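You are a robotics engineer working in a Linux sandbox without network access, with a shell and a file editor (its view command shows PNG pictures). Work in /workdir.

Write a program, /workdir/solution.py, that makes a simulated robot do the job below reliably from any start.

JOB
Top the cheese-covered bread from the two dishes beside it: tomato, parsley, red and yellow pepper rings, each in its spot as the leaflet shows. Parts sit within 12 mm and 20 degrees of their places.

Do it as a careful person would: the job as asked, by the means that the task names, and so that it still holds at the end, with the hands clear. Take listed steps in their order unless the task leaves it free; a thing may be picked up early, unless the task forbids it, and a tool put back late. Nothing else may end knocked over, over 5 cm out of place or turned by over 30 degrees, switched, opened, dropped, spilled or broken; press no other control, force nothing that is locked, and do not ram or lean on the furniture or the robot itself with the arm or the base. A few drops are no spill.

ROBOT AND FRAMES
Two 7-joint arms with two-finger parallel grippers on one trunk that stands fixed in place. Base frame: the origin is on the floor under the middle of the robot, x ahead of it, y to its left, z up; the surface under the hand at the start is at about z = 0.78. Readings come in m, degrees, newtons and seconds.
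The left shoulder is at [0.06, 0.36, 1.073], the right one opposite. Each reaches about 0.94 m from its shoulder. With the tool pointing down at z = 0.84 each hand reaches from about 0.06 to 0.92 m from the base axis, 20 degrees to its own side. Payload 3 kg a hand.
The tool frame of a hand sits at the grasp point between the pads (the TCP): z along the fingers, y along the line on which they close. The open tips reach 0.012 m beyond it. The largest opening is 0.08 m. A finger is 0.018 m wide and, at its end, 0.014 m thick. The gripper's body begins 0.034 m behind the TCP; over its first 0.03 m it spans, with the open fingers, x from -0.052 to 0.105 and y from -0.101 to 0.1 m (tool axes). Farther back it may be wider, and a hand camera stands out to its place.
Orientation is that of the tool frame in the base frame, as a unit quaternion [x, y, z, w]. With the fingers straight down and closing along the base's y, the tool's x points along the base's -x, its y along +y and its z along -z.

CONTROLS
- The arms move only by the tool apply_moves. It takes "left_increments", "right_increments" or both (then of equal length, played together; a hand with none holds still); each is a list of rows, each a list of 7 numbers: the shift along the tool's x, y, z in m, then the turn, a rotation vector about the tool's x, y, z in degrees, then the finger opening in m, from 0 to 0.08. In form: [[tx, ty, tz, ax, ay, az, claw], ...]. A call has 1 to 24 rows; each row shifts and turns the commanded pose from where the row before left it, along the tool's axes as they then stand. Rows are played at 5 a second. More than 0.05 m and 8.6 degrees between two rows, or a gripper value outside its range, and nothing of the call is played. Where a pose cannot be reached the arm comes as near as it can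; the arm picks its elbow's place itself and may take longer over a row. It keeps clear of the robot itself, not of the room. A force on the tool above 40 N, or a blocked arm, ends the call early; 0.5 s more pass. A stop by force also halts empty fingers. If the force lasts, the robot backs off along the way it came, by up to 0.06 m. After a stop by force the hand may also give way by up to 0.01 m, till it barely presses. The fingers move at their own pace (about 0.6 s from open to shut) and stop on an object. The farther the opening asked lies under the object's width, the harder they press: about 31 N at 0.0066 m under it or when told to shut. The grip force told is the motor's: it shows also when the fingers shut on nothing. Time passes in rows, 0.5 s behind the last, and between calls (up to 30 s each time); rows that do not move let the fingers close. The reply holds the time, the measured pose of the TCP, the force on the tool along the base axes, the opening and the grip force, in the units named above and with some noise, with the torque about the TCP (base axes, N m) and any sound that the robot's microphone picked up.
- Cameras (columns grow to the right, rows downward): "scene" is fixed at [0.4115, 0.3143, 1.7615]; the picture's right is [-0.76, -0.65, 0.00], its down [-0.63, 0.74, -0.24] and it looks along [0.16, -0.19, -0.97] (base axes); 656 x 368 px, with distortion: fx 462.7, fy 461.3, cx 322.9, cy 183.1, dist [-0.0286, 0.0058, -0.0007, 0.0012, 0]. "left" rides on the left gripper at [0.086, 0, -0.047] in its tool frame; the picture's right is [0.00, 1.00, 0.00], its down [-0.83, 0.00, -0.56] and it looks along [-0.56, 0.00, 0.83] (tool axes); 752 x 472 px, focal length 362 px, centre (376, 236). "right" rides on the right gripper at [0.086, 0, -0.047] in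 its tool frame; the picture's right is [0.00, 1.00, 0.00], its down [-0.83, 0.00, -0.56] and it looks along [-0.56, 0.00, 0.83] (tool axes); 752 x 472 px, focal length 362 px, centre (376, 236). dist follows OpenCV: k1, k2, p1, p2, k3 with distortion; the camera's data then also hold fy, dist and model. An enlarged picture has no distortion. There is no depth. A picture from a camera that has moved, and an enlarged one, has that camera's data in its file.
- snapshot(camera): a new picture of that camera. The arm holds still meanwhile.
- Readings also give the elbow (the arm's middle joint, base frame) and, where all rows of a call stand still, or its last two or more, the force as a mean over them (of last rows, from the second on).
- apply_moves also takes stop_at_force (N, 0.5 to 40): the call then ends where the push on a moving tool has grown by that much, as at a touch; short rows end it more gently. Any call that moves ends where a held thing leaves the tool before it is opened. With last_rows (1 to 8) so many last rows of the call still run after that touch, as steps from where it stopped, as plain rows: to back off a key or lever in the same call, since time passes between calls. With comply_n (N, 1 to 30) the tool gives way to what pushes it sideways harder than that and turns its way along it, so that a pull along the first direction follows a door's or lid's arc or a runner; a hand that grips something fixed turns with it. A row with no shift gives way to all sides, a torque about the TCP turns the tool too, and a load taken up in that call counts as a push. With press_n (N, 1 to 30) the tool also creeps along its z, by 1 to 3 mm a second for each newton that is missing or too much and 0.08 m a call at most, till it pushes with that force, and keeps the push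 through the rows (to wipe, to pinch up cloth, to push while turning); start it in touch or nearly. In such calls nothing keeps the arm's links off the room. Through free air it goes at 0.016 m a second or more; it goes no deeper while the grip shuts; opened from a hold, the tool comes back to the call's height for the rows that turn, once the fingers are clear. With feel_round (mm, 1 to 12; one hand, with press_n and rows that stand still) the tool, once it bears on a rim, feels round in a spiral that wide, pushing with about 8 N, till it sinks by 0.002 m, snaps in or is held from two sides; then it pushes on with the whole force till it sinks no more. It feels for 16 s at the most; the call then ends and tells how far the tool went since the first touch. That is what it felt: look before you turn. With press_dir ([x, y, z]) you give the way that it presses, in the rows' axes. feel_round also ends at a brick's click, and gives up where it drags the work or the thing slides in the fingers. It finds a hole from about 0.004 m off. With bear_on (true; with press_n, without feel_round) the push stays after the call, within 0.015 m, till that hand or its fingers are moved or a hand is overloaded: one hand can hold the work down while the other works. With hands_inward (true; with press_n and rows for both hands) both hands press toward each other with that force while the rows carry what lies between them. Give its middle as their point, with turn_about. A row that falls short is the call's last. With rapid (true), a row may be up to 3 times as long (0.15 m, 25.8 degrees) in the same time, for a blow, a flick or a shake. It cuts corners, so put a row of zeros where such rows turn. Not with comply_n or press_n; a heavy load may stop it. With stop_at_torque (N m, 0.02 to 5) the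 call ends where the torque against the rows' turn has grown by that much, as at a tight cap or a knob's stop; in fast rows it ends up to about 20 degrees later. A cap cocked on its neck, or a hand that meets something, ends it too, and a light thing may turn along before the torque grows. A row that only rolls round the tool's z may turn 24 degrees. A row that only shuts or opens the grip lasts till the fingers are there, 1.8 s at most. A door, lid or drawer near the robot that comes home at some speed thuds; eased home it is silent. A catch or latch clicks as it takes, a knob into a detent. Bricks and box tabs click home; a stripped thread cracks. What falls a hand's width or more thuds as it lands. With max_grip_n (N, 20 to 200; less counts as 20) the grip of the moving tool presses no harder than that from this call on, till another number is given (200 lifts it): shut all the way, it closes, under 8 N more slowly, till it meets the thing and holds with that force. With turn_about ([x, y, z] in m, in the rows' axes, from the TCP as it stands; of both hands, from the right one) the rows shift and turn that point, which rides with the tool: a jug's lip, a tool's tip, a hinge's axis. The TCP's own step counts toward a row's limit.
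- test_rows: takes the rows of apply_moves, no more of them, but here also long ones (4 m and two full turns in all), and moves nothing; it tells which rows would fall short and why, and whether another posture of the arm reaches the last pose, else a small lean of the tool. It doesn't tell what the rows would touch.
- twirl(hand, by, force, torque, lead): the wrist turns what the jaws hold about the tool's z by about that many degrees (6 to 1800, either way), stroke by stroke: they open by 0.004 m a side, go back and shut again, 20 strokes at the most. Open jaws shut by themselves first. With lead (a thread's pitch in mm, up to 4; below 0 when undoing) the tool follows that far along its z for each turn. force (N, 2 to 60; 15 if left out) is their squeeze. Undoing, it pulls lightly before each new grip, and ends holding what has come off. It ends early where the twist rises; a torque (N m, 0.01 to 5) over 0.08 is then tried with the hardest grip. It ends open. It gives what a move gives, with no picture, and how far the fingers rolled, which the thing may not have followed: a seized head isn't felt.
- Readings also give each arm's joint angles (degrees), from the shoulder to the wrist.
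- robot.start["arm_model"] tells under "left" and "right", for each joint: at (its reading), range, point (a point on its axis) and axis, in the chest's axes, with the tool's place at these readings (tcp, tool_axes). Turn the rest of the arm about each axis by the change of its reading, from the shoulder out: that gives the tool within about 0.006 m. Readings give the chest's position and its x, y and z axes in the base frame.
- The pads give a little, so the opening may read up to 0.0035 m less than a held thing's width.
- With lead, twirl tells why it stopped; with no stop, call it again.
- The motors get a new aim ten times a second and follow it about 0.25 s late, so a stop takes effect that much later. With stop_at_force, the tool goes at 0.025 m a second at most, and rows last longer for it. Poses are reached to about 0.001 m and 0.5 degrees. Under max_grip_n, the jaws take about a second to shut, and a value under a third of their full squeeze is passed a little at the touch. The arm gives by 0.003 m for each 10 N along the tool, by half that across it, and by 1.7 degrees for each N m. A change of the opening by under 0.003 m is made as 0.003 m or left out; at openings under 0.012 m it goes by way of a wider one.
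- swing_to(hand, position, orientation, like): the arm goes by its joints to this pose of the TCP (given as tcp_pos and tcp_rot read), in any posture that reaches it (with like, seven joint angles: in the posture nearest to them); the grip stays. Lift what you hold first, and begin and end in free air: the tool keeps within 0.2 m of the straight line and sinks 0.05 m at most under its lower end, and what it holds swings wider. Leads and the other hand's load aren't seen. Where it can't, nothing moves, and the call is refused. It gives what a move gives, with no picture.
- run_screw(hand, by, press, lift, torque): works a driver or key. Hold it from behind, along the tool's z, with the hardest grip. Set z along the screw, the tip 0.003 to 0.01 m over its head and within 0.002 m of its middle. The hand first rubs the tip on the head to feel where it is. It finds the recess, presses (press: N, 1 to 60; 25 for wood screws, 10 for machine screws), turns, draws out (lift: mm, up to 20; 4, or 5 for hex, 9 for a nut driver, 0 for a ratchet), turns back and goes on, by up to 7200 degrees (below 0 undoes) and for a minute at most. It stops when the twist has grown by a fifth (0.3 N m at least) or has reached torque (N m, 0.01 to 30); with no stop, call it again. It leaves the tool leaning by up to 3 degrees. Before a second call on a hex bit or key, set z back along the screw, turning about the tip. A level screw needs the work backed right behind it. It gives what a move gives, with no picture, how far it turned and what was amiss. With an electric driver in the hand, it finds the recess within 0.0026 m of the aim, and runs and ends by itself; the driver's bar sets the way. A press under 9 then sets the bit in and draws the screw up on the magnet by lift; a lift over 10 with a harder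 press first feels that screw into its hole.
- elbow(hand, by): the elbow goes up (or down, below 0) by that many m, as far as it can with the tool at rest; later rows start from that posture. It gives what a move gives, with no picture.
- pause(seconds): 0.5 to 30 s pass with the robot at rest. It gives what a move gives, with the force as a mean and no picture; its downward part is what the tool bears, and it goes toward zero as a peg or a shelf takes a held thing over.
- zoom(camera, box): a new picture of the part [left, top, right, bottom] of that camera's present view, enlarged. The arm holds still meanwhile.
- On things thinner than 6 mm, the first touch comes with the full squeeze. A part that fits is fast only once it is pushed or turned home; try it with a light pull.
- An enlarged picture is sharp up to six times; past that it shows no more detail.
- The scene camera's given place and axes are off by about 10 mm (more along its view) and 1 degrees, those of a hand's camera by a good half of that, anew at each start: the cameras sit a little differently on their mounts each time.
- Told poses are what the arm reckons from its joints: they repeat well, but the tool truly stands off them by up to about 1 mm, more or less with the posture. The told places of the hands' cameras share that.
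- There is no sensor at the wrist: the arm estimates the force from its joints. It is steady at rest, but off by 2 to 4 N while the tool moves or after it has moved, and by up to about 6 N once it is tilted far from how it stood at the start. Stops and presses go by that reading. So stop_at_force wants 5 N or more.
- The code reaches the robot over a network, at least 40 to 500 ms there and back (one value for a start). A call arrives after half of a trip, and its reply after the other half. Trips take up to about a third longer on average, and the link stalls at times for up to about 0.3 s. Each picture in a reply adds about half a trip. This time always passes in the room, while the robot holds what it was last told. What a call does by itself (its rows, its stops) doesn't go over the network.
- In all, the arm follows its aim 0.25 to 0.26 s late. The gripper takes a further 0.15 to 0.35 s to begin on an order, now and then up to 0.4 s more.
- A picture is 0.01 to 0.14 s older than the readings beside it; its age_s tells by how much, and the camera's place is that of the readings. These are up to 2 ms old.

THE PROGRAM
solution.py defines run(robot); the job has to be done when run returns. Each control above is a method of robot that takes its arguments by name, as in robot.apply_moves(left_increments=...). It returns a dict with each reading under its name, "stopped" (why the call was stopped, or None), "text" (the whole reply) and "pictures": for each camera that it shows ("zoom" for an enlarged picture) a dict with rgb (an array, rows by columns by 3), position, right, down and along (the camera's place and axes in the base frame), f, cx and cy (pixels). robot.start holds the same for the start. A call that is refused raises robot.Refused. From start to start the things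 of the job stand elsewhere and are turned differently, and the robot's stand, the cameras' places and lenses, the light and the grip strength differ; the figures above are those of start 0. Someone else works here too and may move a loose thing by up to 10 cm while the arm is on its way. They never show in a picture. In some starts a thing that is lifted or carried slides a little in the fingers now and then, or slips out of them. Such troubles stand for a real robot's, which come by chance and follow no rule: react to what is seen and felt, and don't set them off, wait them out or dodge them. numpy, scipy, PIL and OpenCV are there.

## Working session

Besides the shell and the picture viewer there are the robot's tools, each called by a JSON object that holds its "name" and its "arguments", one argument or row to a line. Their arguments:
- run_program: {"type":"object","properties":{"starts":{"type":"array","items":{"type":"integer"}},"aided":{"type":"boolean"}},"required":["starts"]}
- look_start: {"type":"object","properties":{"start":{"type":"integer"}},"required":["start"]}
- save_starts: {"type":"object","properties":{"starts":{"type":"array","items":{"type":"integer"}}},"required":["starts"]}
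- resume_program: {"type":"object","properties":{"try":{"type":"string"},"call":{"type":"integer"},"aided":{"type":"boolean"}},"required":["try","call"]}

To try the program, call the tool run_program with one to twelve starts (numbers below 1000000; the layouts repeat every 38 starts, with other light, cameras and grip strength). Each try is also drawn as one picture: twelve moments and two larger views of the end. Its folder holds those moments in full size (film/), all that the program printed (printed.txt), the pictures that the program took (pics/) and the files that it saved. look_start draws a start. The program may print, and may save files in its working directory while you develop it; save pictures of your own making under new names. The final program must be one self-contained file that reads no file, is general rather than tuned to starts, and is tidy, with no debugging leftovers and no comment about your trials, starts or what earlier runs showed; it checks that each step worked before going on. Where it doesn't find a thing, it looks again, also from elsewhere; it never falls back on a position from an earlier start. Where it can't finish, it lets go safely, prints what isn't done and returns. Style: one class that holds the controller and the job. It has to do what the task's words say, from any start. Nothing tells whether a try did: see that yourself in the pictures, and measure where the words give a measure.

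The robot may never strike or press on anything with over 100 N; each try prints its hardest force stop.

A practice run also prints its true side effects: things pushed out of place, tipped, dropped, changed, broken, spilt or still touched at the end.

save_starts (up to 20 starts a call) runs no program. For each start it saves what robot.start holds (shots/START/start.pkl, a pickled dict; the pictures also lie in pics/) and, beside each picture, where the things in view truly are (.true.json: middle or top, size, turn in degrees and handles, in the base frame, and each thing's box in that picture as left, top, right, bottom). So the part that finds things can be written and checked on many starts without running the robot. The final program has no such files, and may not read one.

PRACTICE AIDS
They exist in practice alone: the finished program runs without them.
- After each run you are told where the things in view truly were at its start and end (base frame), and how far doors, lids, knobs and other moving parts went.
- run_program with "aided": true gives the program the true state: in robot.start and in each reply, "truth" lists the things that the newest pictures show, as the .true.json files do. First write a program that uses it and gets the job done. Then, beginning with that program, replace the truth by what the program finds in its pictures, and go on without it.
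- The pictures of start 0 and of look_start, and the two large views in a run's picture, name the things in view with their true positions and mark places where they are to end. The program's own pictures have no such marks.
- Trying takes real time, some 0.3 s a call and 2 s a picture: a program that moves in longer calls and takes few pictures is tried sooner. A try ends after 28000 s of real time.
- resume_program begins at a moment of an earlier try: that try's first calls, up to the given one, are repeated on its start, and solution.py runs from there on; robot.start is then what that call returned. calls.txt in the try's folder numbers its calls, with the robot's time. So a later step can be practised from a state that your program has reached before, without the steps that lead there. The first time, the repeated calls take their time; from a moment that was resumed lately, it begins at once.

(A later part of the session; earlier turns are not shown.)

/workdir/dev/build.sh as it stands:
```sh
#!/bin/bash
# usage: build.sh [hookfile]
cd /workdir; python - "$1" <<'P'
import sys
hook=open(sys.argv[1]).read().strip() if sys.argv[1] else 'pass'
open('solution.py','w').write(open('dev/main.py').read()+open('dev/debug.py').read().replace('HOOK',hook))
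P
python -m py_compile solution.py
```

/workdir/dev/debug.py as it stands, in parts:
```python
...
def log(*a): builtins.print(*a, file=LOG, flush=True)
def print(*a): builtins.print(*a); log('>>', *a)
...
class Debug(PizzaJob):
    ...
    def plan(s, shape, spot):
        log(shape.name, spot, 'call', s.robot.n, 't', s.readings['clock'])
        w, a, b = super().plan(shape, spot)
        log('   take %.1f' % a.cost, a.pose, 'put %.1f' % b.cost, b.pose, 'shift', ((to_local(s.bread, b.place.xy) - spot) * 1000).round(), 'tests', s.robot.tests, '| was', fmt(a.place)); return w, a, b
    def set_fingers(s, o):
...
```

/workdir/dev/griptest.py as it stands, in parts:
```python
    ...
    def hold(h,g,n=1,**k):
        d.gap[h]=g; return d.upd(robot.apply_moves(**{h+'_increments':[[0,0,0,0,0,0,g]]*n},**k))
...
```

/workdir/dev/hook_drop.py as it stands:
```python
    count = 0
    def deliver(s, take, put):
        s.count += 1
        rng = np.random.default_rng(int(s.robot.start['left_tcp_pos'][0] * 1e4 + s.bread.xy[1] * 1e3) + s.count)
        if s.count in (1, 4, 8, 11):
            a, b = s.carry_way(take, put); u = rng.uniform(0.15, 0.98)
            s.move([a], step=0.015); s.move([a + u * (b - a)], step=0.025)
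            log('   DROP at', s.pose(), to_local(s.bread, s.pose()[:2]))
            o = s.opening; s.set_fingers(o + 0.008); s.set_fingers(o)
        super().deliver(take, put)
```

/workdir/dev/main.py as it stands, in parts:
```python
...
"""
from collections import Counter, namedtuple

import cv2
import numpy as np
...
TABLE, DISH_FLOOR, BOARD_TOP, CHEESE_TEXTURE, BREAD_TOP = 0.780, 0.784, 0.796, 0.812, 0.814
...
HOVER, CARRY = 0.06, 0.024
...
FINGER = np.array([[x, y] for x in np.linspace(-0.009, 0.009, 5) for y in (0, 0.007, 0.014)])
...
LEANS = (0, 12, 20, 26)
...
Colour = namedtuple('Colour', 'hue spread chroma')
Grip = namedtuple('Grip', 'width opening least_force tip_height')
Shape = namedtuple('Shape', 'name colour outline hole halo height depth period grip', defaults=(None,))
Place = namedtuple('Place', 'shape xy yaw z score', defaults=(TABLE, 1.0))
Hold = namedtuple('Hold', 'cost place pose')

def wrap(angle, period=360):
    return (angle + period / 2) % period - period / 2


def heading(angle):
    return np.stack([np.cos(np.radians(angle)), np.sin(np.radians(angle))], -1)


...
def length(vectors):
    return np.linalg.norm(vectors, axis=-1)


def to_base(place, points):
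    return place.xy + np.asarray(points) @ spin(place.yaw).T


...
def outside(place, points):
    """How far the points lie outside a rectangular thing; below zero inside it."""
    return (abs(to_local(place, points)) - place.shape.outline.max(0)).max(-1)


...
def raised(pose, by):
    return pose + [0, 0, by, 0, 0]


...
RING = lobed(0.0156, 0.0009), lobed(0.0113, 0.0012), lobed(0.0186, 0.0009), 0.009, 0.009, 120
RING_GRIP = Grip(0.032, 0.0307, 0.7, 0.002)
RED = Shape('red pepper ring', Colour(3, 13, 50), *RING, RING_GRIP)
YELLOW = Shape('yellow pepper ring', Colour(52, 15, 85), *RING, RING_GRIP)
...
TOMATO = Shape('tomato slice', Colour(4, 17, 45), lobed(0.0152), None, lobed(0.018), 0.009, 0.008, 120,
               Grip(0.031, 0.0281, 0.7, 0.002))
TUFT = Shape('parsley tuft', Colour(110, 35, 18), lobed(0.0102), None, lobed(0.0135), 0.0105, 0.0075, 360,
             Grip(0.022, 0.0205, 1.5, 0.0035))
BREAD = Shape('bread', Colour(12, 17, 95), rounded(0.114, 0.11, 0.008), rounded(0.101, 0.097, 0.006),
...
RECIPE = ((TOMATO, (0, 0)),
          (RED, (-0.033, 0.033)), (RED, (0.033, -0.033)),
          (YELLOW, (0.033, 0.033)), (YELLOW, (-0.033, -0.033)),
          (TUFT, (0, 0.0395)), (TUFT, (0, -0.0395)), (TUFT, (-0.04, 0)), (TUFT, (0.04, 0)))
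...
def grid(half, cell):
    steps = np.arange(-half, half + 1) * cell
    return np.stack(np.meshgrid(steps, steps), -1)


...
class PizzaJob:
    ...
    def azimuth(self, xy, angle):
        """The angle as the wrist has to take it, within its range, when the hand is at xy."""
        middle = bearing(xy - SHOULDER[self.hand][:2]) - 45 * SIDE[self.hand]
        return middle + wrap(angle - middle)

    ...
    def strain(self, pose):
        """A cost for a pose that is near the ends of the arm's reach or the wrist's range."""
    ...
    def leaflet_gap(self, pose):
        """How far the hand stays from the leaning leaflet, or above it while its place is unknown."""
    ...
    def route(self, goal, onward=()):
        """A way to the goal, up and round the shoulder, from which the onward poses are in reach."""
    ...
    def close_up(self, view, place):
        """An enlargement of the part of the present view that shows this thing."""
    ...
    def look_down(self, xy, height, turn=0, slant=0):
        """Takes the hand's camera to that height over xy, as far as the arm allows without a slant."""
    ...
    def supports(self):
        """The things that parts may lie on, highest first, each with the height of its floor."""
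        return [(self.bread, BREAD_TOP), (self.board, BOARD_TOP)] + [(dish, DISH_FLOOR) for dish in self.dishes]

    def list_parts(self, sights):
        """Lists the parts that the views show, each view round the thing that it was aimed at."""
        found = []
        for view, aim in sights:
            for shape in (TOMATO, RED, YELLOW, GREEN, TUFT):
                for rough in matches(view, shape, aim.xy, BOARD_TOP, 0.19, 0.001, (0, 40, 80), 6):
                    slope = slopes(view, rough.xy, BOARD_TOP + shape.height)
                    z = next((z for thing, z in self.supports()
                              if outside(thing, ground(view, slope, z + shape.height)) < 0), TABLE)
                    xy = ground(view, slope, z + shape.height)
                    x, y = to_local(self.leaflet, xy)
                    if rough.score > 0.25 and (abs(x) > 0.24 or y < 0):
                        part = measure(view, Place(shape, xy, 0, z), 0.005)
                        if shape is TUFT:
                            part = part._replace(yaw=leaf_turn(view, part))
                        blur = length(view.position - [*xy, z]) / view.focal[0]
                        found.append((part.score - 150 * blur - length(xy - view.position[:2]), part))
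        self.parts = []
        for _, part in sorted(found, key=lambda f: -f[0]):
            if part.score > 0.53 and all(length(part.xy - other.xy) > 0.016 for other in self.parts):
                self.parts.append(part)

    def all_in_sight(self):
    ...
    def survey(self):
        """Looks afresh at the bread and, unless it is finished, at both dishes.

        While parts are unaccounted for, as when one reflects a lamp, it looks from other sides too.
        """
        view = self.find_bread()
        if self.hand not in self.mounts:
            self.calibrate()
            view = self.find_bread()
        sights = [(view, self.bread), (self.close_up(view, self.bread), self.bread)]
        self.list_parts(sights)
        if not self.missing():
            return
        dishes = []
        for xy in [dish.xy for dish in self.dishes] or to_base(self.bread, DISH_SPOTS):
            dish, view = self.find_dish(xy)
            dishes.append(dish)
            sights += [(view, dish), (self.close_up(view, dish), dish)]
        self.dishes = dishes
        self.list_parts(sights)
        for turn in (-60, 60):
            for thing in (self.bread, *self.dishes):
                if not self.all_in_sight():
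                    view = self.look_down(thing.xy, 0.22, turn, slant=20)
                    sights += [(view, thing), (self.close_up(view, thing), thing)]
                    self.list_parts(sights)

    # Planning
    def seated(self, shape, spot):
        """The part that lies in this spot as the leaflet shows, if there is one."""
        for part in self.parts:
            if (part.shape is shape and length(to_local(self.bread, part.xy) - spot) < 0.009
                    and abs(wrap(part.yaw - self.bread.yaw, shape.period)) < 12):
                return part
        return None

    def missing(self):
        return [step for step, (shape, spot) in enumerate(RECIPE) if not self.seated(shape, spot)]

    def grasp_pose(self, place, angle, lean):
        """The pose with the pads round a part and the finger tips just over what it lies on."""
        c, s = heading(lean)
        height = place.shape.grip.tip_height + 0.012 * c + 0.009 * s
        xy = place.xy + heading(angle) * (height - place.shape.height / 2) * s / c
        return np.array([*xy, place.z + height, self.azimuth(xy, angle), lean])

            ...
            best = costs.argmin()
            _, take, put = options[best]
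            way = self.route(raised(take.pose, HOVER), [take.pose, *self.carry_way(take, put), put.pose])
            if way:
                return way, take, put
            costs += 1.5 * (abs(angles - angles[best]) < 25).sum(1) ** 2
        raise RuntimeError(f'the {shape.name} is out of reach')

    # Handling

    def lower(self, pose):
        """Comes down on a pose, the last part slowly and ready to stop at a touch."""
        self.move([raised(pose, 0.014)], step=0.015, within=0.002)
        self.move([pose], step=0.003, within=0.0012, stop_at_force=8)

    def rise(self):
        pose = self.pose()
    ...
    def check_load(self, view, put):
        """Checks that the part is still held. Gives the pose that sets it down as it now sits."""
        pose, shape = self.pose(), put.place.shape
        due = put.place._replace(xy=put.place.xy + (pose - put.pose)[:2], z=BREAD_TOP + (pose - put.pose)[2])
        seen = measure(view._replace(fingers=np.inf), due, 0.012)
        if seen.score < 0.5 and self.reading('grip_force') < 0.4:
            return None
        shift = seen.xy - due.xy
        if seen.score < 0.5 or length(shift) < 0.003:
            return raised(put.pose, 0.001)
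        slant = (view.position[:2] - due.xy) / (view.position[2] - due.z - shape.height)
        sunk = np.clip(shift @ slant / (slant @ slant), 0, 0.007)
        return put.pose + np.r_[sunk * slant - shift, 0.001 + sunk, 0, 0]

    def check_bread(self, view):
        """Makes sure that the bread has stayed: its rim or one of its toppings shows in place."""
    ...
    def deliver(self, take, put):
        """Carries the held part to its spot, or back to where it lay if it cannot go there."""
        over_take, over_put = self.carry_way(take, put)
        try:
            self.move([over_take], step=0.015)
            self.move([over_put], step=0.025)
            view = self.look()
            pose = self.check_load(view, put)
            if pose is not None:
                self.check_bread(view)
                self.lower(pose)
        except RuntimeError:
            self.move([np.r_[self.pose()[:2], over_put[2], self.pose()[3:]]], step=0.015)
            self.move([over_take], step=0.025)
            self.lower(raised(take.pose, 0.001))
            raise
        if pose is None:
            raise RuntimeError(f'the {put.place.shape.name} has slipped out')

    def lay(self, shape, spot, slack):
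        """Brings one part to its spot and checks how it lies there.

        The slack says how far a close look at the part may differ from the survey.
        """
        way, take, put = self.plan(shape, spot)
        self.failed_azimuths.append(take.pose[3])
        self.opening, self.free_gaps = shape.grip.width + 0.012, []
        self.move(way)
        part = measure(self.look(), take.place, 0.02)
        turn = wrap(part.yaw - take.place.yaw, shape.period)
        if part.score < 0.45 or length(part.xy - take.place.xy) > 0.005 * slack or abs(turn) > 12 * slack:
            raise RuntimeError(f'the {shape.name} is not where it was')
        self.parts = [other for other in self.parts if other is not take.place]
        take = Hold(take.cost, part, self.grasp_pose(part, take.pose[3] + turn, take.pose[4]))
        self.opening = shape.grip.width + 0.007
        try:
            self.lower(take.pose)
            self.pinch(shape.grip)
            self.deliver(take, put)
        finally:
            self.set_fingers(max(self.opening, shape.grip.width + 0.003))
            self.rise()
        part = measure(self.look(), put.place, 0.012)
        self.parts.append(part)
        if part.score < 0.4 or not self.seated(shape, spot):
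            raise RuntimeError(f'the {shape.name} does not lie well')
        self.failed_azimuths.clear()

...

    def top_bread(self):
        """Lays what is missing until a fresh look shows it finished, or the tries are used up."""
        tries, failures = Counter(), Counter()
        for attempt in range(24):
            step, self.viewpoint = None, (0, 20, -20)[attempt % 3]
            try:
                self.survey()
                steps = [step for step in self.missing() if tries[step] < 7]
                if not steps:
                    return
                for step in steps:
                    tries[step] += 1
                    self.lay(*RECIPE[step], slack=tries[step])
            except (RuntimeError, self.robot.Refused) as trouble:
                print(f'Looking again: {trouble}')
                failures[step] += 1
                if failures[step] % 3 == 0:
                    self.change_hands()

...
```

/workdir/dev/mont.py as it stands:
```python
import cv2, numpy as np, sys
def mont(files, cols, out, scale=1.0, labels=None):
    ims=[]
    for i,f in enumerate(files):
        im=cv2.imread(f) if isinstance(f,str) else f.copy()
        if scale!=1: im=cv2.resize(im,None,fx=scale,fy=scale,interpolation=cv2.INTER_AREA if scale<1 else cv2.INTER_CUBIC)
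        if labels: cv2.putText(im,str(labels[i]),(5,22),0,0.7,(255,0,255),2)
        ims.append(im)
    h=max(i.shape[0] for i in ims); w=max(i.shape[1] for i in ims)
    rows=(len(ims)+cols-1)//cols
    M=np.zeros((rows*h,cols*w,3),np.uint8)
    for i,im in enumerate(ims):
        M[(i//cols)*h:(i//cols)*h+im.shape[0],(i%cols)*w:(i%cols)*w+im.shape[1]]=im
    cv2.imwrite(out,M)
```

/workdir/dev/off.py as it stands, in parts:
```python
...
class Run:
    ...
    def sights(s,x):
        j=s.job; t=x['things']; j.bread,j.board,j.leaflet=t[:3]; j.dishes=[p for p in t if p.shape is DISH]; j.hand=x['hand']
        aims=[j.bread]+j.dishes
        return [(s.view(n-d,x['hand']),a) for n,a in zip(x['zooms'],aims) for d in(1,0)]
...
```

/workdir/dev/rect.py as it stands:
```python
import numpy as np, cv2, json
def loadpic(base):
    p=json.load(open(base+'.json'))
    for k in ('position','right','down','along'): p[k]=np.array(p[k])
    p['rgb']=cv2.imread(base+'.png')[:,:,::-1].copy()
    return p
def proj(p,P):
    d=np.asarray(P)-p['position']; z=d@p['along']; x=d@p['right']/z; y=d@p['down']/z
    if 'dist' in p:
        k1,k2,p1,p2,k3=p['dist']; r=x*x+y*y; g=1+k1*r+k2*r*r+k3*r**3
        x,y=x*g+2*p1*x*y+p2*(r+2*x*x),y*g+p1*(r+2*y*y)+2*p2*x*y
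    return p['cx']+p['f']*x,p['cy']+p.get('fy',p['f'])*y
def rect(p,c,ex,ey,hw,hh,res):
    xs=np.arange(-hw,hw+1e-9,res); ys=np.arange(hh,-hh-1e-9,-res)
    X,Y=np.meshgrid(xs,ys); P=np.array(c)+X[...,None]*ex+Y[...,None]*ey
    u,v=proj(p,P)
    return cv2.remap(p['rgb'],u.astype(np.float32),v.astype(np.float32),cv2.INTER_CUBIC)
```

```bash
cd /workdir && python - <<'E'
import re,glob,numpy as np
T=[]
for f in sorted(glob.glob('runs/02[234]_*/log.txt')):
    for l in open(f):
        m=re.match(r'\s+take ([\d.]+) \[(.*?)\] put ([\d.]+).*was (\w+)',l)
        if m: T.append((float(m[1]),float(m[3]),m[4],f.split('/')[1],m[2].split()[-1]))
a=np.array([t[:2] for t in T]); print(len(a),np.percentile(a,[50,90,97,100],axis=0).T)
for t in sorted(T,key=lambda t:-t[0]-t[1])[:12]: print(t)
E
```

```text
284 [[ 0.     2.6    3.802 10.5  ]
 [ 1.8    4.7    5.851  9.3  ]]
(10.5, 5.0, 'yellow', '022_start23', '26.')
(6.0, 9.3, 'parsle', '023_start10', '12.')
(5.0, 9.3, 'parsle', '023_start10', '12.')
(1.7, 8.9, 'parsle', '022_start12', '26.')
(4.8, 5.5, 'parsle', '023_start11', '12.')
(1.9, 8.2, 'parsle', '023_start46', '26.')
(2.7, 6.9, 'parsle', '022_start23', '12.')
(5.5, 3.6, 'red', '022_start23', '26.')
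(3.0, 5.9, 'parsle', '022_start23', '20.')
(5.3, 3.3, 'parsle', '024_start18', '0.')
(4.3, 4.1, 'parsle', '023_start17', '12.')
(0.0, 7.4, 'parsle', '023_start10', '0.')
```

```bash
cd /workdir && cp dev/main.py dev/main_v2.py && python - <<'E'
s=open('dev/main.py').read()
def rep(a,b):
    global s
    assert s.count(a)==1,(s.count(a),a)
    s=s.replace(a,b)
rep("from collections import Counter, namedtuple\n","from collections import Counter, namedtuple\nfrom contextlib import suppress\n")
rep("'width opening least_force tip_height')","'width thickness opening least_force tip_height')")
rep("Hold = namedtuple('Hold', 'cost place pose')","Hold = namedtuple('Hold', 'cost place pose rise')")
rep("Grip(0.032, 0.0307, 0.7, 0.002)","Grip(0.032, 0.009, 0.0307, 0.7, 0.002)")
rep("Grip(0.031, 0.0281, 0.7, 0.002)","Grip(0.031, 0.009, 0.0281, 0.7, 0.002)")
rep("Grip(0.022, 0.0205, 1.5, 0.0035)","Grip(0.022, 0.014, 0.0205, 1.5, 0.0035)")
rep("""            if part.score > 0.53 and all(length(part.xy - other.xy) > 0.016 for other in self.parts):
                self.parts.append(part)
""","""            if part.score > 0.53 and not any(length(part.xy - other.xy) < 0.016
                                             and abs(part.shape.colour.hue - other.shape.colour.hue) < 20
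                                             for other in self.parts):
                self.parts.append(part)
""")
rep("""                    view = self.look_down(thing.xy, 0.22, turn, slant=20)
                    sights += [(view, thing), (self.close_up(view, thing), thing)]
                    self.list_parts(sights)
""","""                    with suppress(RuntimeError):
                        view = self.look_down(thing.xy, 0.22, turn, slant=20)
                        sights += [(view, thing), (self.close_up(view, thing), thing)]
                        self.list_parts(sights)
""")
a=s.index("    def grasp_pose("); b=s.index("    # Handling")
s=s[:a]+'''    def loose(self, shape):
        """The parts of this shape that are in no spot yet; only those astray on the bread, if any are."""
        done = [self.seated(*step) for step in RECIPE]
        parts = [part for part in self.parts if part.shape is shape and all(part is not other for other in done)]
        return [part for part in parts if part.z == BREAD_TOP] or parts

    def grasp_pose(self, place, angle, lean, rise):
        """The pose with the pads round a part and the finger tips just over what it lies on."""
        c, s = heading(lean)
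        height = place.shape.grip.tip_height + 0.012 * c + 0.009 * s
        xy = place.xy + heading(angle) * (height - place.shape.height / 2) * s / c
        return np.array([*xy, place.z + height + rise, self.azimuth(xy, angle), lean])

    def crowding(self, place, angle, opening, others):
        """A cost for the fingers beside a part, and their rise to stay over other parts, rims and edges."""
        grip = place.shape.grip
        fingers = FINGER + [0, opening / 2]
        fingers = to_base(place._replace(yaw=angle), np.vstack([fingers, -fingers]))
        rooms, tips = [0.004], [place.z + grip.tip_height]
        for other in others:
            rooms.append(min(length(fingers - other.xy).min(), length(place.xy - other.xy) - grip.width / 2)
                         - other.shape.grip.width / 2)
            if rooms[-1] < -0.001:
                tips.append(other.z + other.shape.grip.thickness + 0.001)
        for thing, floor in self.supports():
            edge = outside(thing, fingers)
            if edge.min() < 0.003:
                tips.append(floor + (np.clip(edge.max() + 0.012, 0, 0.0085) if floor == DISH_FLOOR else 0.0015))
        rise = max(tips) - tips[0]
        return (0.004 - max(min(rooms), -0.001) + rise) * 1500, rise

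    def holds(self, places, opening, others):
        """The ways to have the fingers round a part at the first of the places, or else at another."""
        for angle in places[0].yaw + np.arange(0, 180, 7.5):
            costs, rises = np.transpose([self.crowding(place, angle, opening, others) for place in places])
            costs += [length(place.xy - places[0].xy) * 400 for place in places]
            place, rise = places[costs.argmin()], rises[costs.argmin()]
            for pose in (self.grasp_pose(place, angle + flip, lean, rise) for flip in (0, 180) for lean in LEANS):
                gap = self.leaflet_gap(pose)
                cost = costs.min() + self.strain(pose) + pose[4] / 16 + max(0, 0.02 - gap) * 150
                if gap > 0.003 and np.isfinite(cost):
                    yield Hold(cost, place, pose, rise)

    def free_place(self, part):
        """The place with the most room round it in the dish nearest to a part."""
        dish = min(self.dishes, key=lambda dish: length(dish.xy - part.xy))
        xy = max(to_base(dish, grid(2, 0.02).reshape(-1, 2)),
                 key=lambda xy: min(length(xy - other.xy) for other in self.parts))
        return part._replace(xy=xy, z=DISH_FLOOR)

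    def carries(self, part, spot):
        """The ways, with their costs, to bring a part to the spot turned as on the leaflet.

        A part that lies too awkwardly for that may be brought to a free place in a dish instead.
        """
        shape, others = part.shape, [other for other in self.parts if other is not part]
        shifts = sorted((shift for shift in grid(3, 0.002).reshape(-1, 2) if length(shift) < 0.0061), key=length)
        goals = [Place(shape, xy, self.bread.yaw, BREAD_TOP) for xy in to_base(self.bread, np.add(spot, shifts))]
        puts = [put for put in self.holds(goals, shape.grip.width + 0.003, others) if not put.rise]
        rests = list(self.holds([self.free_place(part)], shape.grip.width + 0.003, others))
        detour = 12 + min((put.cost for put in puts), default=20)
        for take in self.holds([part], shape.grip.width + 0.007, others):
            cost = take.cost + 20 * max(0, 0.65 - part.score)
            cost += 2 * sum(abs(take.pose[3] - failed) < 20 for failed in self.failed_azimuths)
            for put in (put for put in puts + rests if put.pose[4] == take.pose[4]):
                turn = put.pose[3] - take.pose[3]
                askew = abs(wrap(part.yaw + turn - self.bread.yaw, shape.period))
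                extra = askew if put.place.z == BREAD_TOP else detour + askew / 90
                yield cost + put.cost + abs(turn) / 90 + extra, take, put

    def carry_way(self, take, put):
        """The poses over the two ends of a carry, just high enough to clear the toppings."""
        return [raised(hold.pose, BREAD_TOP + CARRY - hold.place.z) for hold in (take, put)]

    def plan(self, shape, spot):
        """Chooses a loose part and the holds at both ends of its carry, and gives the way to it."""
        options = [option for part in self.loose(shape) for option in self.carries(part, spot)]
        if not options:
            raise RuntimeError(f'no {shape.name} can be brought to its spot')
        angles = np.array([(take.pose[3], put.pose[3]) for _, take, put in options])
        costs = np.array([cost for cost, _, _ in options]) + abs(angles[:, 0] - self.pose()[3]) / 360
        for _ in range(16):
            best = costs.argmin()
            _, take, put = options[best]
            put = put._replace(pose=raised(put.pose, take.rise))
            way = self.route(raised(take.pose, HOVER), [take.pose, *self.carry_way(take, put), put.pose])
            if way:
                return way, take, put
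            costs += 1.5 * (abs(angles - angles[best]) < 25).sum(1) ** 2
        raise RuntimeError(f'the {shape.name} is out of reach')

'''+s[b:]
rep("z=BREAD_TOP + (pose - put.pose)[2])","z=put.place.z + (pose - put.pose)[2])")
rep("""            if pose is not None:
                self.check_bread(view)
                self.lower(pose)
""","""            if pose is not None:
                if put.place.z == BREAD_TOP:
                    self.check_bread(view)
                self.lower(pose)
""")
rep("take = Hold(take.cost, part, self.grasp_pose(part, take.pose[3] + turn, take.pose[4]))",
    "take = take._replace(place=part, pose=self.grasp_pose(part, take.pose[3] + turn, take.pose[4], take.rise))")
rep("raise RuntimeError(f'the {shape.name} does not lie well')","raise RuntimeError(f'the {shape.name} is not in its spot yet')")
rep('''    def top_bread(self):''','''    def next_steps(self, steps):
        """The steps in their order, unless a part lies astray on the bread: the uppermost goes first."""
        for shape in (TUFT, YELLOW, RED, TOMATO):
            due = [step for step in steps if RECIPE[step][0] is shape]
            if due and due[0] != steps[0] and any(part.z == BREAD_TOP for part in self.loose(shape)):
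                return due[:1]
        return steps

    def top_bread(self):''')
rep("                for step in steps:\n","                for step in self.next_steps(steps):\n")
open('dev/main.py','w').write(s)
d=open('dev/debug.py').read()
d=d.replace("log('   take %.1f' % a.cost, a.pose,","log('   take %.1f' % a.cost, 'rise %.1f' % (a.rise * 1000), 'STAGE' if b.place.z < .8 else '', a.pose,")
open('dev/debug.py','w').write(d)
E
python -m py_compile dev/main.py; cat dev/ta.py | head -50
```

```text
from off import *
def one(run):
    R=Run(run); out=[]; first=[p for p in R.surveys[0]['things'] if p.shape.grip and p.z==DISH_FLOOR and p.score>.6]
    for x in R.surveys:
        sights=R.sights(x); j=R.job; j.list_parts(sights)
        laid=[s['p'] for s in R.saws if s['kind']=='post' and s['n']<=x['n']]
        good=[]; 
        for p in j.parts:
            d=lambda qs:min([length(q.xy-p.xy) for q in qs if q.shape is p.shape],default=1)
            if p.z==BREAD_TOP and d(laid)<.008: good.append(p); out.append((run,x['n'],'bread',p.shape.name,p.score,wrap(p.yaw-R.surveys[0]['things'][0].yaw,p.shape.period)))
            elif p.z==DISH_FLOOR and d(first)<.008: good.append(p); out.append((run,x['n'],'dish',p.shape.name,p.score,0))
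            else: out.append((run,x['n'],'FALSE',p.shape.name,p.score,p.z))
        for q in laid:
            if not any(p.shape is q.shape and length(p.xy-q.xy)<.008 for p in good): out.append((run,x['n'],'MISS',q.shape.name,0,0))
    for s in R.saws:
        v=R.view(s['n'],s['hand']); p=measure(v._replace(fingers=np.inf) if s['kind']=='carry' else v,s['p'],.012)
        out.append((run,s['n'],s['kind'],p.shape.name,p.score,wrap(p.yaw-s['bread'].yaw,p.shape.period) if s['kind']!='hover' else 0))
    return out
if __name__=='__main__':
    res=sum(pmap(one,sys.argv[1:]),[])
    for kind in('dish','bread','hover','carry','post'):
        for name in sorted({r[3] for r in res}):
            a=np.array([r[4:] for r in res if r[2]==kind and r[3]==name])
            if len(a): print('%-6s%-20s'%(kind,name),len(a),np.percentile(a[:,0],[0,5,50]).round(2),'yaw',np.percentile(a[:,1],[0,5,50,95,100]).round())
    for r in res:
        if r[2] in('FALSE','MISS') or r[4]<.6 or abs(r[5])>11 and r[2]!='carry' and not('022' in r[0] and 'tuft' in r[3]): print(r[0][5:],*r[1:4],'%.2f %.3f'%r[4:])
```

```bash
cd /workdir/dev && time python ta.py ../runs/024_* ../runs/023_* 2>&1 | tail -45
```

```text
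dish  green pepper ring    87 [0.8  0.8  0.85] yaw [0. 0. 0. 0. 0.]
dish  parsley tuft         108 [0.83 0.84 0.86] yaw [0. 0. 0. 0. 0.]
dish  red pepper ring      40 [0.83 0.85 0.86] yaw [0. 0. 0. 0. 0.]
dish  tomato slice         20 [0.82 0.82 0.84] yaw [0. 0. 0. 0. 0.]
dish  yellow pepper ring   48 [0.8  0.82 0.85] yaw [0. 0. 0. 0. 0.]
bread parsley tuft         108 [0.8  0.81 0.83] yaw [-16.  -5.  -1.   2.   4.]
bread red pepper ring      68 [0.59 0.69 0.79] yaw [-4. -2.  0.  4.  8.]
bread tomato slice         31 [0.82 0.83 0.85] yaw [-2. -2.  1.  5.  5.]
bread yellow pepper ring   55 [0.54 0.61 0.75] yaw [-6. -5. -1.  4.  8.]
hover parsley tuft         80 [0.8  0.8  0.85] yaw [0. 0. 0. 0. 0.]
hover red pepper ring      40 [0.79 0.85 0.87] yaw [0. 0. 0. 0. 0.]
hover tomato slice         20 [0.84 0.85 0.86] yaw [0. 0. 0. 0. 0.]
hover yellow pepper ring   45 [0.82 0.82 0.85] yaw [0. 0. 0. 0. 0.]
carry parsley tuft         82 [0.69 0.74 0.79] yaw [0. 0. 0. 0. 0.]
carry red pepper ring      40 [0.6  0.61 0.79] yaw [-16. -12.   2.   4.   6.]
carry tomato slice         20 [0.69 0.7  0.81] yaw [-6. -6. -4. -0. -0.]
carry yellow pepper ring   45 [0.67 0.72 0.82] yaw [-8. -8. -4.  8. 12.]
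post  parsley tuft         84 [0.77 0.78 0.8 ] yaw [-16.   0.   0.   0.   0.]
post  red pepper ring      40 [0.75 0.78 0.84] yaw [-4. -4.  0.  4.  8.]
post  tomato slice         20 [0.83 0.85 0.86] yaw [-2. -2. -0.  4.  4.]
post  yellow pepper ring   41 [0.72 0.73 0.84] yaw [-8. -6. -2.  3.  8.]
ns/024_start14 166 bread parsley tuft 0.83 -12.000
ns/024_start14 166 MISS yellow pepper ring 0.00 0.000
ns/024_start15 164 bread yellow pepper ring 0.57 8.000
ns/024_start18 168 bread parsley tuft 0.83 -13.000
ns/024_start18 183 post parsley tuft 0.79 -14.000
ns/024_start21 168 bread parsley tuft 0.82 -16.000
ns/024_start21 183 post parsley tuft 0.78 -16.000
ns/023_start14 134 bread red pepper ring 0.59 4.000
ns/023_start14 164 MISS tomato slice 0.00 0.000
ns/023_start14 192 bread yellow pepper ring 0.54 -4.000
ns/023_start14 192 MISS tomato slice 0.00 0.000
ns/023_start14 295 MISS tomato slice 0.00 0.000
ns/023_start14 295 MISS yellow pepper ring 0.00 0.000
ns/023_start14 309 MISS yellow pepper ring 0.00 0.000
ns/023_start14 352 MISS yellow pepper ring 0.00 0.000
ns/023_start14 367 MISS yellow pepper ring 0.00 0.000
ns/023_start16 163 bread yellow pepper ring 0.59 0.000
real	1m34.755s
user	3m1.199s
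sys	0m1.068s
```

```bash
cd /workdir && cat > dev/ty.py <<'E'
from off import *
import time
for run,i in (('025_start24',2),('025_start24',-1),('025_start9',-1),('025_start5',1),('025_start0',5),('025_start2',1)):
    R=Run('/workdir/runs/'+run); x=R.surveys[i]; j=R.job; j.list_parts(R.sights(x)); j.hand='left'
    print(run,i,j.missing(),j.next_steps(j.missing()))
    for p in j.parts:
        if any(0<length(p.xy-q.xy)<.03 for q in j.parts): print('   ',p.shape.name,(p.xy*1000).round(),p.z,'%.2f'%p.score)
    shape,spot=RECIPE[j.next_steps(j.missing())[0]]
    for part in j.loose(shape):
        t=time.time(); o=list(j.carries(part,spot))
        for z in(BREAD_TOP,DISH_FLOOR):
            b=min((q for q in o if q[2].place.z==z),key=lambda q:q[0],default=None)
            if b: print('  ',shape.name,(part.xy*1000).round(),z,'cost %.1f take %.1f rise %.1f put %.1f'%(b[0],b[1].cost,b[1].rise*1000,b[2].cost),b[1].pose[3:],'%.1fs'%(time.time()-t))
E
cd dev && python ty.py
```

```text
025_start24 2 [2, 3, 4, 5, 6, 7, 8] [2, 3, 4, 5, 6, 7, 8]
    red pepper ring [451. 496.] 0.784 0.68
    yellow pepper ring [468. 495.] 0.784 0.65
   red pepper ring [451. 496.] 0.814 cost 19.6 take 19.5 rise 8.0 put 0.0 [36.  0.] 0.2s
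   red pepper ring [451. 496.] 0.784 cost 31.6 take 19.5 rise 8.0 put 0.0 [36.  0.] 0.2s
025_start24 -1 [2, 4, 7, 8] [7]
    parsley tuft [433. 301.] 0.814 0.84
    red pepper ring [451. 496.] 0.784 0.68
    yellow pepper ring [468. 495.] 0.784 0.67
    tomato slice [437. 290.] 0.814 0.54
   parsley tuft [433. 301.] 0.814 cost 17.3 take 17.3 rise 6.5 put 0.0 [-41.   0.] 0.2s
   parsley tuft [433. 301.] 0.784 cost 29.3 take 17.3 rise 6.5 put 0.0 [-41.   0.] 0.2s
025_start9 -1 [7, 8] [7, 8]
   parsley tuft [390. 322.] 0.814 cost 20.9 take 17.8 rise 6.5 put 3.1 [-3.  0.] 0.2s
   parsley tuft [390. 322.] 0.784 cost 32.9 take 17.8 rise 6.5 put 0.0 [-18.   0.] 0.2s
025_start5 1 [0, 1, 2, 3, 4, 5, 6, 7, 8] [0, 1, 2, 3, 4, 5, 6, 7, 8]
   tomato slice [499. -34.] 0.814 cost 10.0 take 9.7 rise 6.5 put 0.0 [13.95973351  0.        ] 0.2s
   tomato slice [499. -34.] 0.784 cost 22.0 take 9.7 rise 6.5 put 0.0 [6.45973351 0.        ] 0.2s
025_start0 5 [8] [8]
   parsley tuft [427.  10.] 0.814 cost 30.3 take 21.0 rise 14.0 put 9.3 [-46.   0.] 0.2s
   parsley tuft [427.  10.] 0.784 cost 22.0 take 0.5 rise 0.0 put 0.1 [-128.5    0. ] 0.2s
025_start2 1 [0, 1, 2, 3, 4, 5, 6, 7, 8] [0, 1, 2, 3, 4, 5, 6, 7, 8]
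   tomato slice [ 512. -207.] 0.814 cost 1.0 take 0.6 rise 0.0 put 0.4 [40.38396912  0.        ] 0.2s
   tomato slice [ 512. -207.] 0.784 cost 12.7 take 0.4 rise 0.0 put 0.2 [-132.11603088    0.        ] 0.2s
```

```bash
cd /workdir && dev/build.sh dev/hook_drop.py
```

```text
(no output)
```

{"name": "run_program", "arguments": {
  "starts": [0,5,9,24,3,12]
}}

```text
start 0: the program ran to its end; ended at 404 s after 291 calls; force stops 0; side effects: none; picture: runs/026_start0/film.png
truly, at the start (base frame, m): red pepper ring middle [0.736, 0.318, 0.788], turned -104.0 degrees; red pepper ring middle [0.785, 0.249, 0.788], turned 142.0 degrees; yellow pepper ring middle [0.77, 0.2, 0.788], turned 98.0 degrees; yellow pepper ring middle [0.719, 0.272, 0.788], turned -33.0 degrees; curly parsley tuft middle [0.395, -0.031, 0.791], turned -85.0 degrees; curly parsley tuft middle [0.316, -0.104, 0.791], turned -143.0 degrees; curly parsley tuft middle [0.449, -0.084, 0.791], turned -175.0 degrees; curly parsley tuft middle [0.371, -0.155, 0.791], turned 111.0 degrees; cherry tomato slice middle [0.409, -0.117, 0.788], turned -156.0 degrees; pizza leaflet middle [0.674, -0.186, 0.913], turned -134.0 degrees; cheese-covered bread middle [0.549, 0.073, 0.805], turned -135.0 degrees; small pizza board middle [0.549, 0.073, 0.788], turned -135.0 degrees; green pepper ring middle [0.703, 0.22, 0.788], turned -155.0 degrees; square pepper dish middle [0.754, 0.258, 0.785], turned -108.0 degrees; square garnish dish middle [0.383, -0.094, 0.785], turned -136.0 degrees; green pepper ring middle [0.804, 0.296, 0.788], turned 154.0 degrees
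truly, at the end (base frame, m): red pepper ring middle [0.503, 0.074, 0.818], turned 108.0 degrees; red pepper ring middle [0.597, 0.073, 0.818], turned 107.0 degrees; yellow pepper ring middle [0.549, 0.12, 0.818], turned 102.0 degrees; yellow pepper ring middle [0.55, 0.026, 0.818], turned -12.0 degrees; curly parsley tuft middle [0.517, 0.041, 0.821], turned 180.0 degrees; curly parsley tuft middle [0.581, 0.041, 0.821], turned -135.0 degrees; curly parsley tuft middle [0.517, 0.106, 0.821], turned -134.0 degrees; curly parsley tuft middle [0.583, 0.105, 0.821], turned -136.0 degrees; cherry tomato slice middle [0.55, 0.073, 0.818], turned -137.0 degrees
Looking again: the tomato slice has slipped out
Looking again: the red pepper ring has slipped out
Looking again: the parsley tuft has slipped out
Looking again: the parsley tuft has slipped out
The bread is topped as the leaflet shows.

start 5: the program ran to its end; ended at 974 s after 587 calls; force stops 0; side effects: none; picture: runs/026_start5/film.png
truly, at the start (base frame, m): red pepper ring middle [0.833, 0.336, 0.788], turned -139.0 degrees; red pepper ring middle [0.836, 0.252, 0.788], turned 108.0 degrees; yellow pepper ring middle [0.795, 0.219, 0.788], turned 64.0 degrees; yellow pepper ring middle [0.793, 0.308, 0.788], turned -67.0 degrees; curly parsley tuft middle [0.442, -0.02, 0.791], turned -81.0 degrees; curly parsley tuft middle [0.368, -0.099, 0.791], turned -139.0 degrees; curly parsley tuft middle [0.499, -0.069, 0.791], turned -171.0 degrees; curly parsley tuft middle [0.426, -0.145, 0.791], turned 115.0 degrees; cherry tomato slice middle [0.461, -0.105, 0.788], turned -153.0 degrees; pizza leaflet middle [0.707, -0.174, 0.913], turned -135.0 degrees; green pepper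 ring middle [0.751, 0.274, 0.788], turned 171.0 degrees; cheese-covered bread middle [0.62, 0.073, 0.805], turned -135.0 degrees; small pizza board middle [0.62, 0.073, 0.788], turned -135.0 degrees; square garnish dish middle [0.434, -0.084, 0.785], turned -132.0 degrees; square pepper dish middle [0.815, 0.277, 0.785], turned -142.0 degrees; green pepper ring middle [0.878, 0.281, 0.788], turned 120.0 degrees
truly, at the end (base frame, m): red pepper ring middle [0.666, 0.07, 0.818], turned -133.0 degrees; red pepper ring middle [0.573, 0.073, 0.818], turned 107.0 degrees; yellow pepper ring middle [0.62, 0.12, 0.818], turned 104.0 degrees; yellow pepper ring middle [0.623, 0.022, 0.818], turned -15.0 degrees; curly parsley tuft middle [0.587, 0.106, 0.821], turned -135.0 degrees; curly parsley tuft middle [0.646, 0.043, 0.821], turned -134.0 degrees; curly parsley tuft middle [0.592, 0.037, 0.824], turned 57.0 degrees; curly parsley tuft middle [0.652, 0.103, 0.821], turned -133.0 degrees; cherry tomato slice middle [0.621, 0.074, 0.818], turned -136.0 degrees
Looking again: the tomato slice has slipped out
Looking again: the red pepper ring has slipped out
Looking again: the parsley tuft has slipped out
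Looking again: the parsley tuft is not in its spot yet
Looking again: the fingers found nothing to hold
Looking again: stopped in row 5 (right hand): the force on the tool changed by as much as was asked; the commanded pose now lies on the row's line, as far along as the tool got
Looking again: the fingers found nothing to hold
Looking again: the parsley tuft has slipped out
Looking again: the parsley tuft is not where it was
Looking again: stopped in row 6 (left hand): the force on the tool changed by as much as was asked; the commanded pose now lies on the row's line, as far along as the tool got
The bread is topped as the leaflet shows.

start 9: the program ran to its end; ended at 422 s after 281 calls; force stops 0; side effects: none; picture: runs/026_start9/film.png
truly, at the start (base frame, m): red pepper ring middle [0.367, 0.615, 0.788], turned -75.0 degrees; red pepper ring middle [0.443, 0.58, 0.788], turned 172.0 degrees; yellow pepper ring middle [0.455, 0.529, 0.788], turned 128.0 degrees; yellow pepper ring middle [0.375, 0.566, 0.788], turned -3.0 degrees; curly parsley tuft middle [0.364, 0.119, 0.791], turned -41.0 degrees; curly parsley tuft middle [0.357, 0.012, 0.791], turned -99.0 degrees; curly parsley tuft middle [0.439, 0.119, 0.791], turned -131.0 degrees; curly parsley tuft middle [0.432, 0.013, 0.791], turned 155.0 degrees; cherry tomato slice middle [0.433, 0.066, 0.788], turned -113.0 degrees; green pepper ring middle [0.387, 0.513, 0.788], turned -125.0 degrees; square pepper dish middle [0.412, 0.572, 0.785], turned -78.0 degrees; pizza leaflet middle [0.621, 0.195, 0.913], turned -92.0 degrees; square garnish dish middle [0.399, 0.065, 0.785], turned -92.0 degrees; green pepper ring middle [0.436, 0.63, 0.788], turned -176.0 degrees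; cheese-covered bread middle [0.387, 0.29, 0.805], turned -90.0 degrees; bread slice middle [0.676, 0.524, 0.813]
truly, at the end (base frame, m): red pepper ring middle [0.418, 0.319, 0.818], turned -90.0 degrees; red pepper ring middle [0.353, 0.258, 0.818], turned 145.0 degrees; yellow pepper ring middle [0.353, 0.323, 0.818], turned 149.0 degrees; yellow pepper ring middle [0.421, 0.259, 0.818], turned 28.0 degrees; curly parsley tuft middle [0.434, 0.29, 0.821], turned -91.0 degrees; curly parsley tuft middle [0.341, 0.29, 0.821], turned -90.0 degrees; curly parsley tuft middle [0.387, 0.244, 0.821], turned -90.0 degrees; curly parsley tuft middle [0.388, 0.335, 0.821], turned -133.0 degrees; cherry tomato slice middle [0.387, 0.29, 0.818], turned -92.0 degrees; green pepper ring middle [0.387, 0.513, 0.788], turned -125.0 degrees; square pepper dish middle [0.412, 0.572, 0.785], turned -78.0 degrees; green pepper ring middle [0.436, 0.63, 0.788], turned -176.0 degrees
Looking again: the tomato slice has slipped out
Looking again: the red pepper ring has slipped out
Looking again: the parsley tuft has slipped out
Looking again: the parsley tuft has slipped out
The bread is topped as the leaflet shows.

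start 24: the program ran to its end; ended at 622 s after 433 calls; force stops 0; side effects: none; picture: runs/026_start24/film.png
truly, at the start (base frame, m): red pepper ring middle [0.399, 0.598, 0.788], turned -87.0 degrees; red pepper ring middle [0.466, 0.548, 0.788], turned 160.0 degrees; yellow pepper ring middle [0.467, 0.496, 0.788], turned 115.0 degrees; yellow pepper ring middle [0.396, 0.549, 0.788], turned -16.0 degrees; curly parsley tuft middle [0.385, 0.112, 0.791], turned -41.0 degrees; curly parsley tuft middle [0.378, 0.005, 0.791], turned -100.0 degrees; curly parsley tuft middle [0.46, 0.111, 0.791], turned -131.0 degrees; curly parsley tuft middle [0.452, 0.006, 0.791], turned 154.0 degrees; cherry tomato slice middle [0.454, 0.059, 0.788], turned -113.0 degrees; green pepper ring middle [0.396, 0.494, 0.788], turned -137.0 degrees; cheese-covered bread middle [0.437, 0.29, 0.805], turned -90.0 degrees; small pizza board middle [0.437, 0.29, 0.788], turned -90.0 degrees; square pepper dish middle [0.434, 0.547, 0.785], turned -90.0 degrees; green pepper ring middle [0.47, 0.598, 0.788], turned 172.0 degrees; square garnish dish middle [0.419, 0.058, 0.785], turned -93.0 degrees; pizza leaflet middle [0.701, 0.172, 0.913], turned -87.0 degrees
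truly, at the end (base frame, m): red pepper ring middle [0.469, 0.322, 0.818], turned -89.0 degrees; red pepper ring middle [0.403, 0.258, 0.818], turned 28.0 degrees; yellow pepper ring middle [0.404, 0.325, 0.818], turned 148.0 degrees; yellow pepper ring middle [0.466, 0.255, 0.818], turned 28.0 degrees; curly parsley tuft middle [0.39, 0.291, 0.821], turned -93.0 degrees; curly parsley tuft middle [0.482, 0.288, 0.821], turned -92.0 degrees; curly parsley tuft middle [0.435, 0.244, 0.821], turned -90.0 degrees; curly parsley tuft middle [0.438, 0.335, 0.821], turned -124.0 degrees; cherry tomato slice middle [0.437, 0.289, 0.818], turned 30.0 degrees
Looking again: the tomato slice has slipped out
Looking again: the red pepper ring has slipped out
Looking again: the fingers found nothing to hold
Looking again: stopped in row 5 (left hand): the force on the tool changed by as much as was asked; the commanded pose now lies on the row's line, as far along as the tool got
Looking again: no yellow pepper ring can be brought to its spot
Looking again: no yellow pepper ring can be brought to its spot
Looking again: no yellow pepper ring can be brought to its spot
Looking again: the parsley tuft has slipped out
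Looking again: the parsley tuft is not where it was
Looking again: the parsley tuft has slipped out
The bread is topped as the leaflet shows.

start 3: the program ran to its end; ended at 1098 s after 610 calls; force stops 0; side effects: none; picture: runs/026_start3/film.png
truly, at the start (base frame, m): red pepper ring middle [0.774, 0.072, 0.788], turned -138.0 degrees; red pepper ring middle [0.777, -0.012, 0.788], turned 109.0 degrees; yellow pepper ring middle [0.737, -0.045, 0.788], turned 64.0 degrees; yellow pepper ring middle [0.734, 0.043, 0.788], turned -66.0 degrees; curly parsley tuft middle [0.404, -0.235, 0.791], turned -90.0 degrees; curly parsley tuft middle [0.319, -0.302, 0.791], turned -148.0 degrees; curly parsley tuft middle [0.454, -0.292, 0.791], turned -180.0 degrees; curly parsley tuft middle [0.371, -0.357, 0.791], turned 106.0 degrees; cherry tomato slice middle [0.411, -0.322, 0.788], turned -161.0 degrees; square garnish dish middle [0.387, -0.297, 0.785], turned -141.0 degrees; pizza leaflet middle [0.634, -0.396, 0.913], turned -134.0 degrees; cheese-covered bread middle [0.549, -0.139, 0.805], turned -135.0 degrees; small pizza board middle [0.549, -0.139, 0.788], turned -135.0 degrees
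truly, at the end (base frame, m): red pepper ring middle [0.596, -0.14, 0.818], turned -133.0 degrees; red pepper ring middle [0.5, -0.137, 0.818], turned 103.0 degrees; yellow pepper ring middle [0.548, -0.091, 0.818], turned 101.0 degrees; yellow pepper ring middle [0.548, -0.189, 0.818], turned -133.0 degrees; curly parsley tuft middle [0.471, -0.233, 0.787], turned -129.0 degrees; curly parsley tuft middle [0.518, -0.104, 0.821], turned -136.0 degrees; curly parsley tuft middle [0.581, -0.171, 0.821], turned -136.0 degrees; curly parsley tuft middle [0.576, -0.105, 0.821], turned 59.0 degrees; cherry tomato slice middle [0.547, -0.14, 0.818], turned -137.0 degrees
Looking again: the tomato slice has slipped out
Looking again: the red pepper ring has slipped out
Looking again: the parsley tuft has slipped out
Looking again: the parsley tuft has slipped out
Looking again: the parsley tuft is not in its spot yet
Looking again: the fingers found nothing to hold
Looking again: the fingers found nothing to hold
Looking again: the fingers found nothing to hold
Looking again: the fingers found nothing to hold
Looking again: the fingers found nothing to hold
Looking again: the fingers found nothing to hold
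Looking again: the fingers found nothing to hold
Not done: the parsley tuft at (0.04, 0)

start 12: the program ran to its end; ended at 1370 s after 1114 calls; force stops 0; side effects: none; picture: runs/026_start12/film.png
truly, at the start (base frame, m): red pepper ring middle [0.327, 0.66, 0.788], turned -87.0 degrees; red pepper ring middle [0.394, 0.609, 0.788], turned 159.0 degrees; yellow pepper ring middle [0.395, 0.557, 0.788], turned 115.0 degrees; yellow pepper ring middle [0.324, 0.61, 0.788], turned -16.0 degrees; curly parsley tuft middle [0.315, 0.203, 0.791], turned -45.0 degrees; curly parsley tuft middle [0.301, 0.096, 0.791], turned -103.0 degrees; curly parsley tuft middle [0.39, 0.198, 0.791], turned -135.0 degrees; curly parsley tuft middle [0.376, 0.094, 0.791], turned 151.0 degrees; cherry tomato slice middle [0.38, 0.146, 0.788], turned -116.0 degrees; green pepper ring middle [0.325, 0.556, 0.788], turned -138.0 degrees; square pepper dish middle [0.362, 0.608, 0.785], turned -91.0 degrees; cheese-covered bread middle [0.337, 0.39, 0.805], turned -90.0 degrees; green pepper ring middle [0.399, 0.659, 0.788], turned 171.0 degrees; small pizza board middle [0.337, 0.39, 0.788], turned -90.0 degrees; square garnish dish middle [0.346, 0.147, 0.785], turned -96.0 degrees; pizza leaflet middle [0.598, 0.284, 0.913], turned -94.0 degrees
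truly, at the end (base frame, m): square pepper dish middle [0.362, 0.61, 0.785], turned -90.0 degrees; green pepper ring middle [0.399, 0.661, 0.788], turned 171.0 degrees
Looking again: the tomato slice has slipped out
Looking again: the red pepper ring has slipped out
Looking again: the fingers found nothing to hold
Looking again: the red pepper ring is not where it was
Looking again: the views of the cheese do not match
Looking again: there is no way to look at the table
Looking again: the views of the cheese do not match
Looking again: no red pepper ring can be brought to its spot
Looking again: the fingers found nothing to hold
Looking again: the fingers found nothing to hold
Looking again: no red pepper ring can be brought to its spot
Looking again: no yellow pepper ring can be brought to its spot
Looking again: no yellow pepper ring can be brought to its spot
Looking again: no yellow pepper ring can be brought to its spot
Looking again: the parsley tuft has slipped out
Looking again: the parsley tuft has slipped out
Not done: the red pepper ring at (0.033, -0.033)
```

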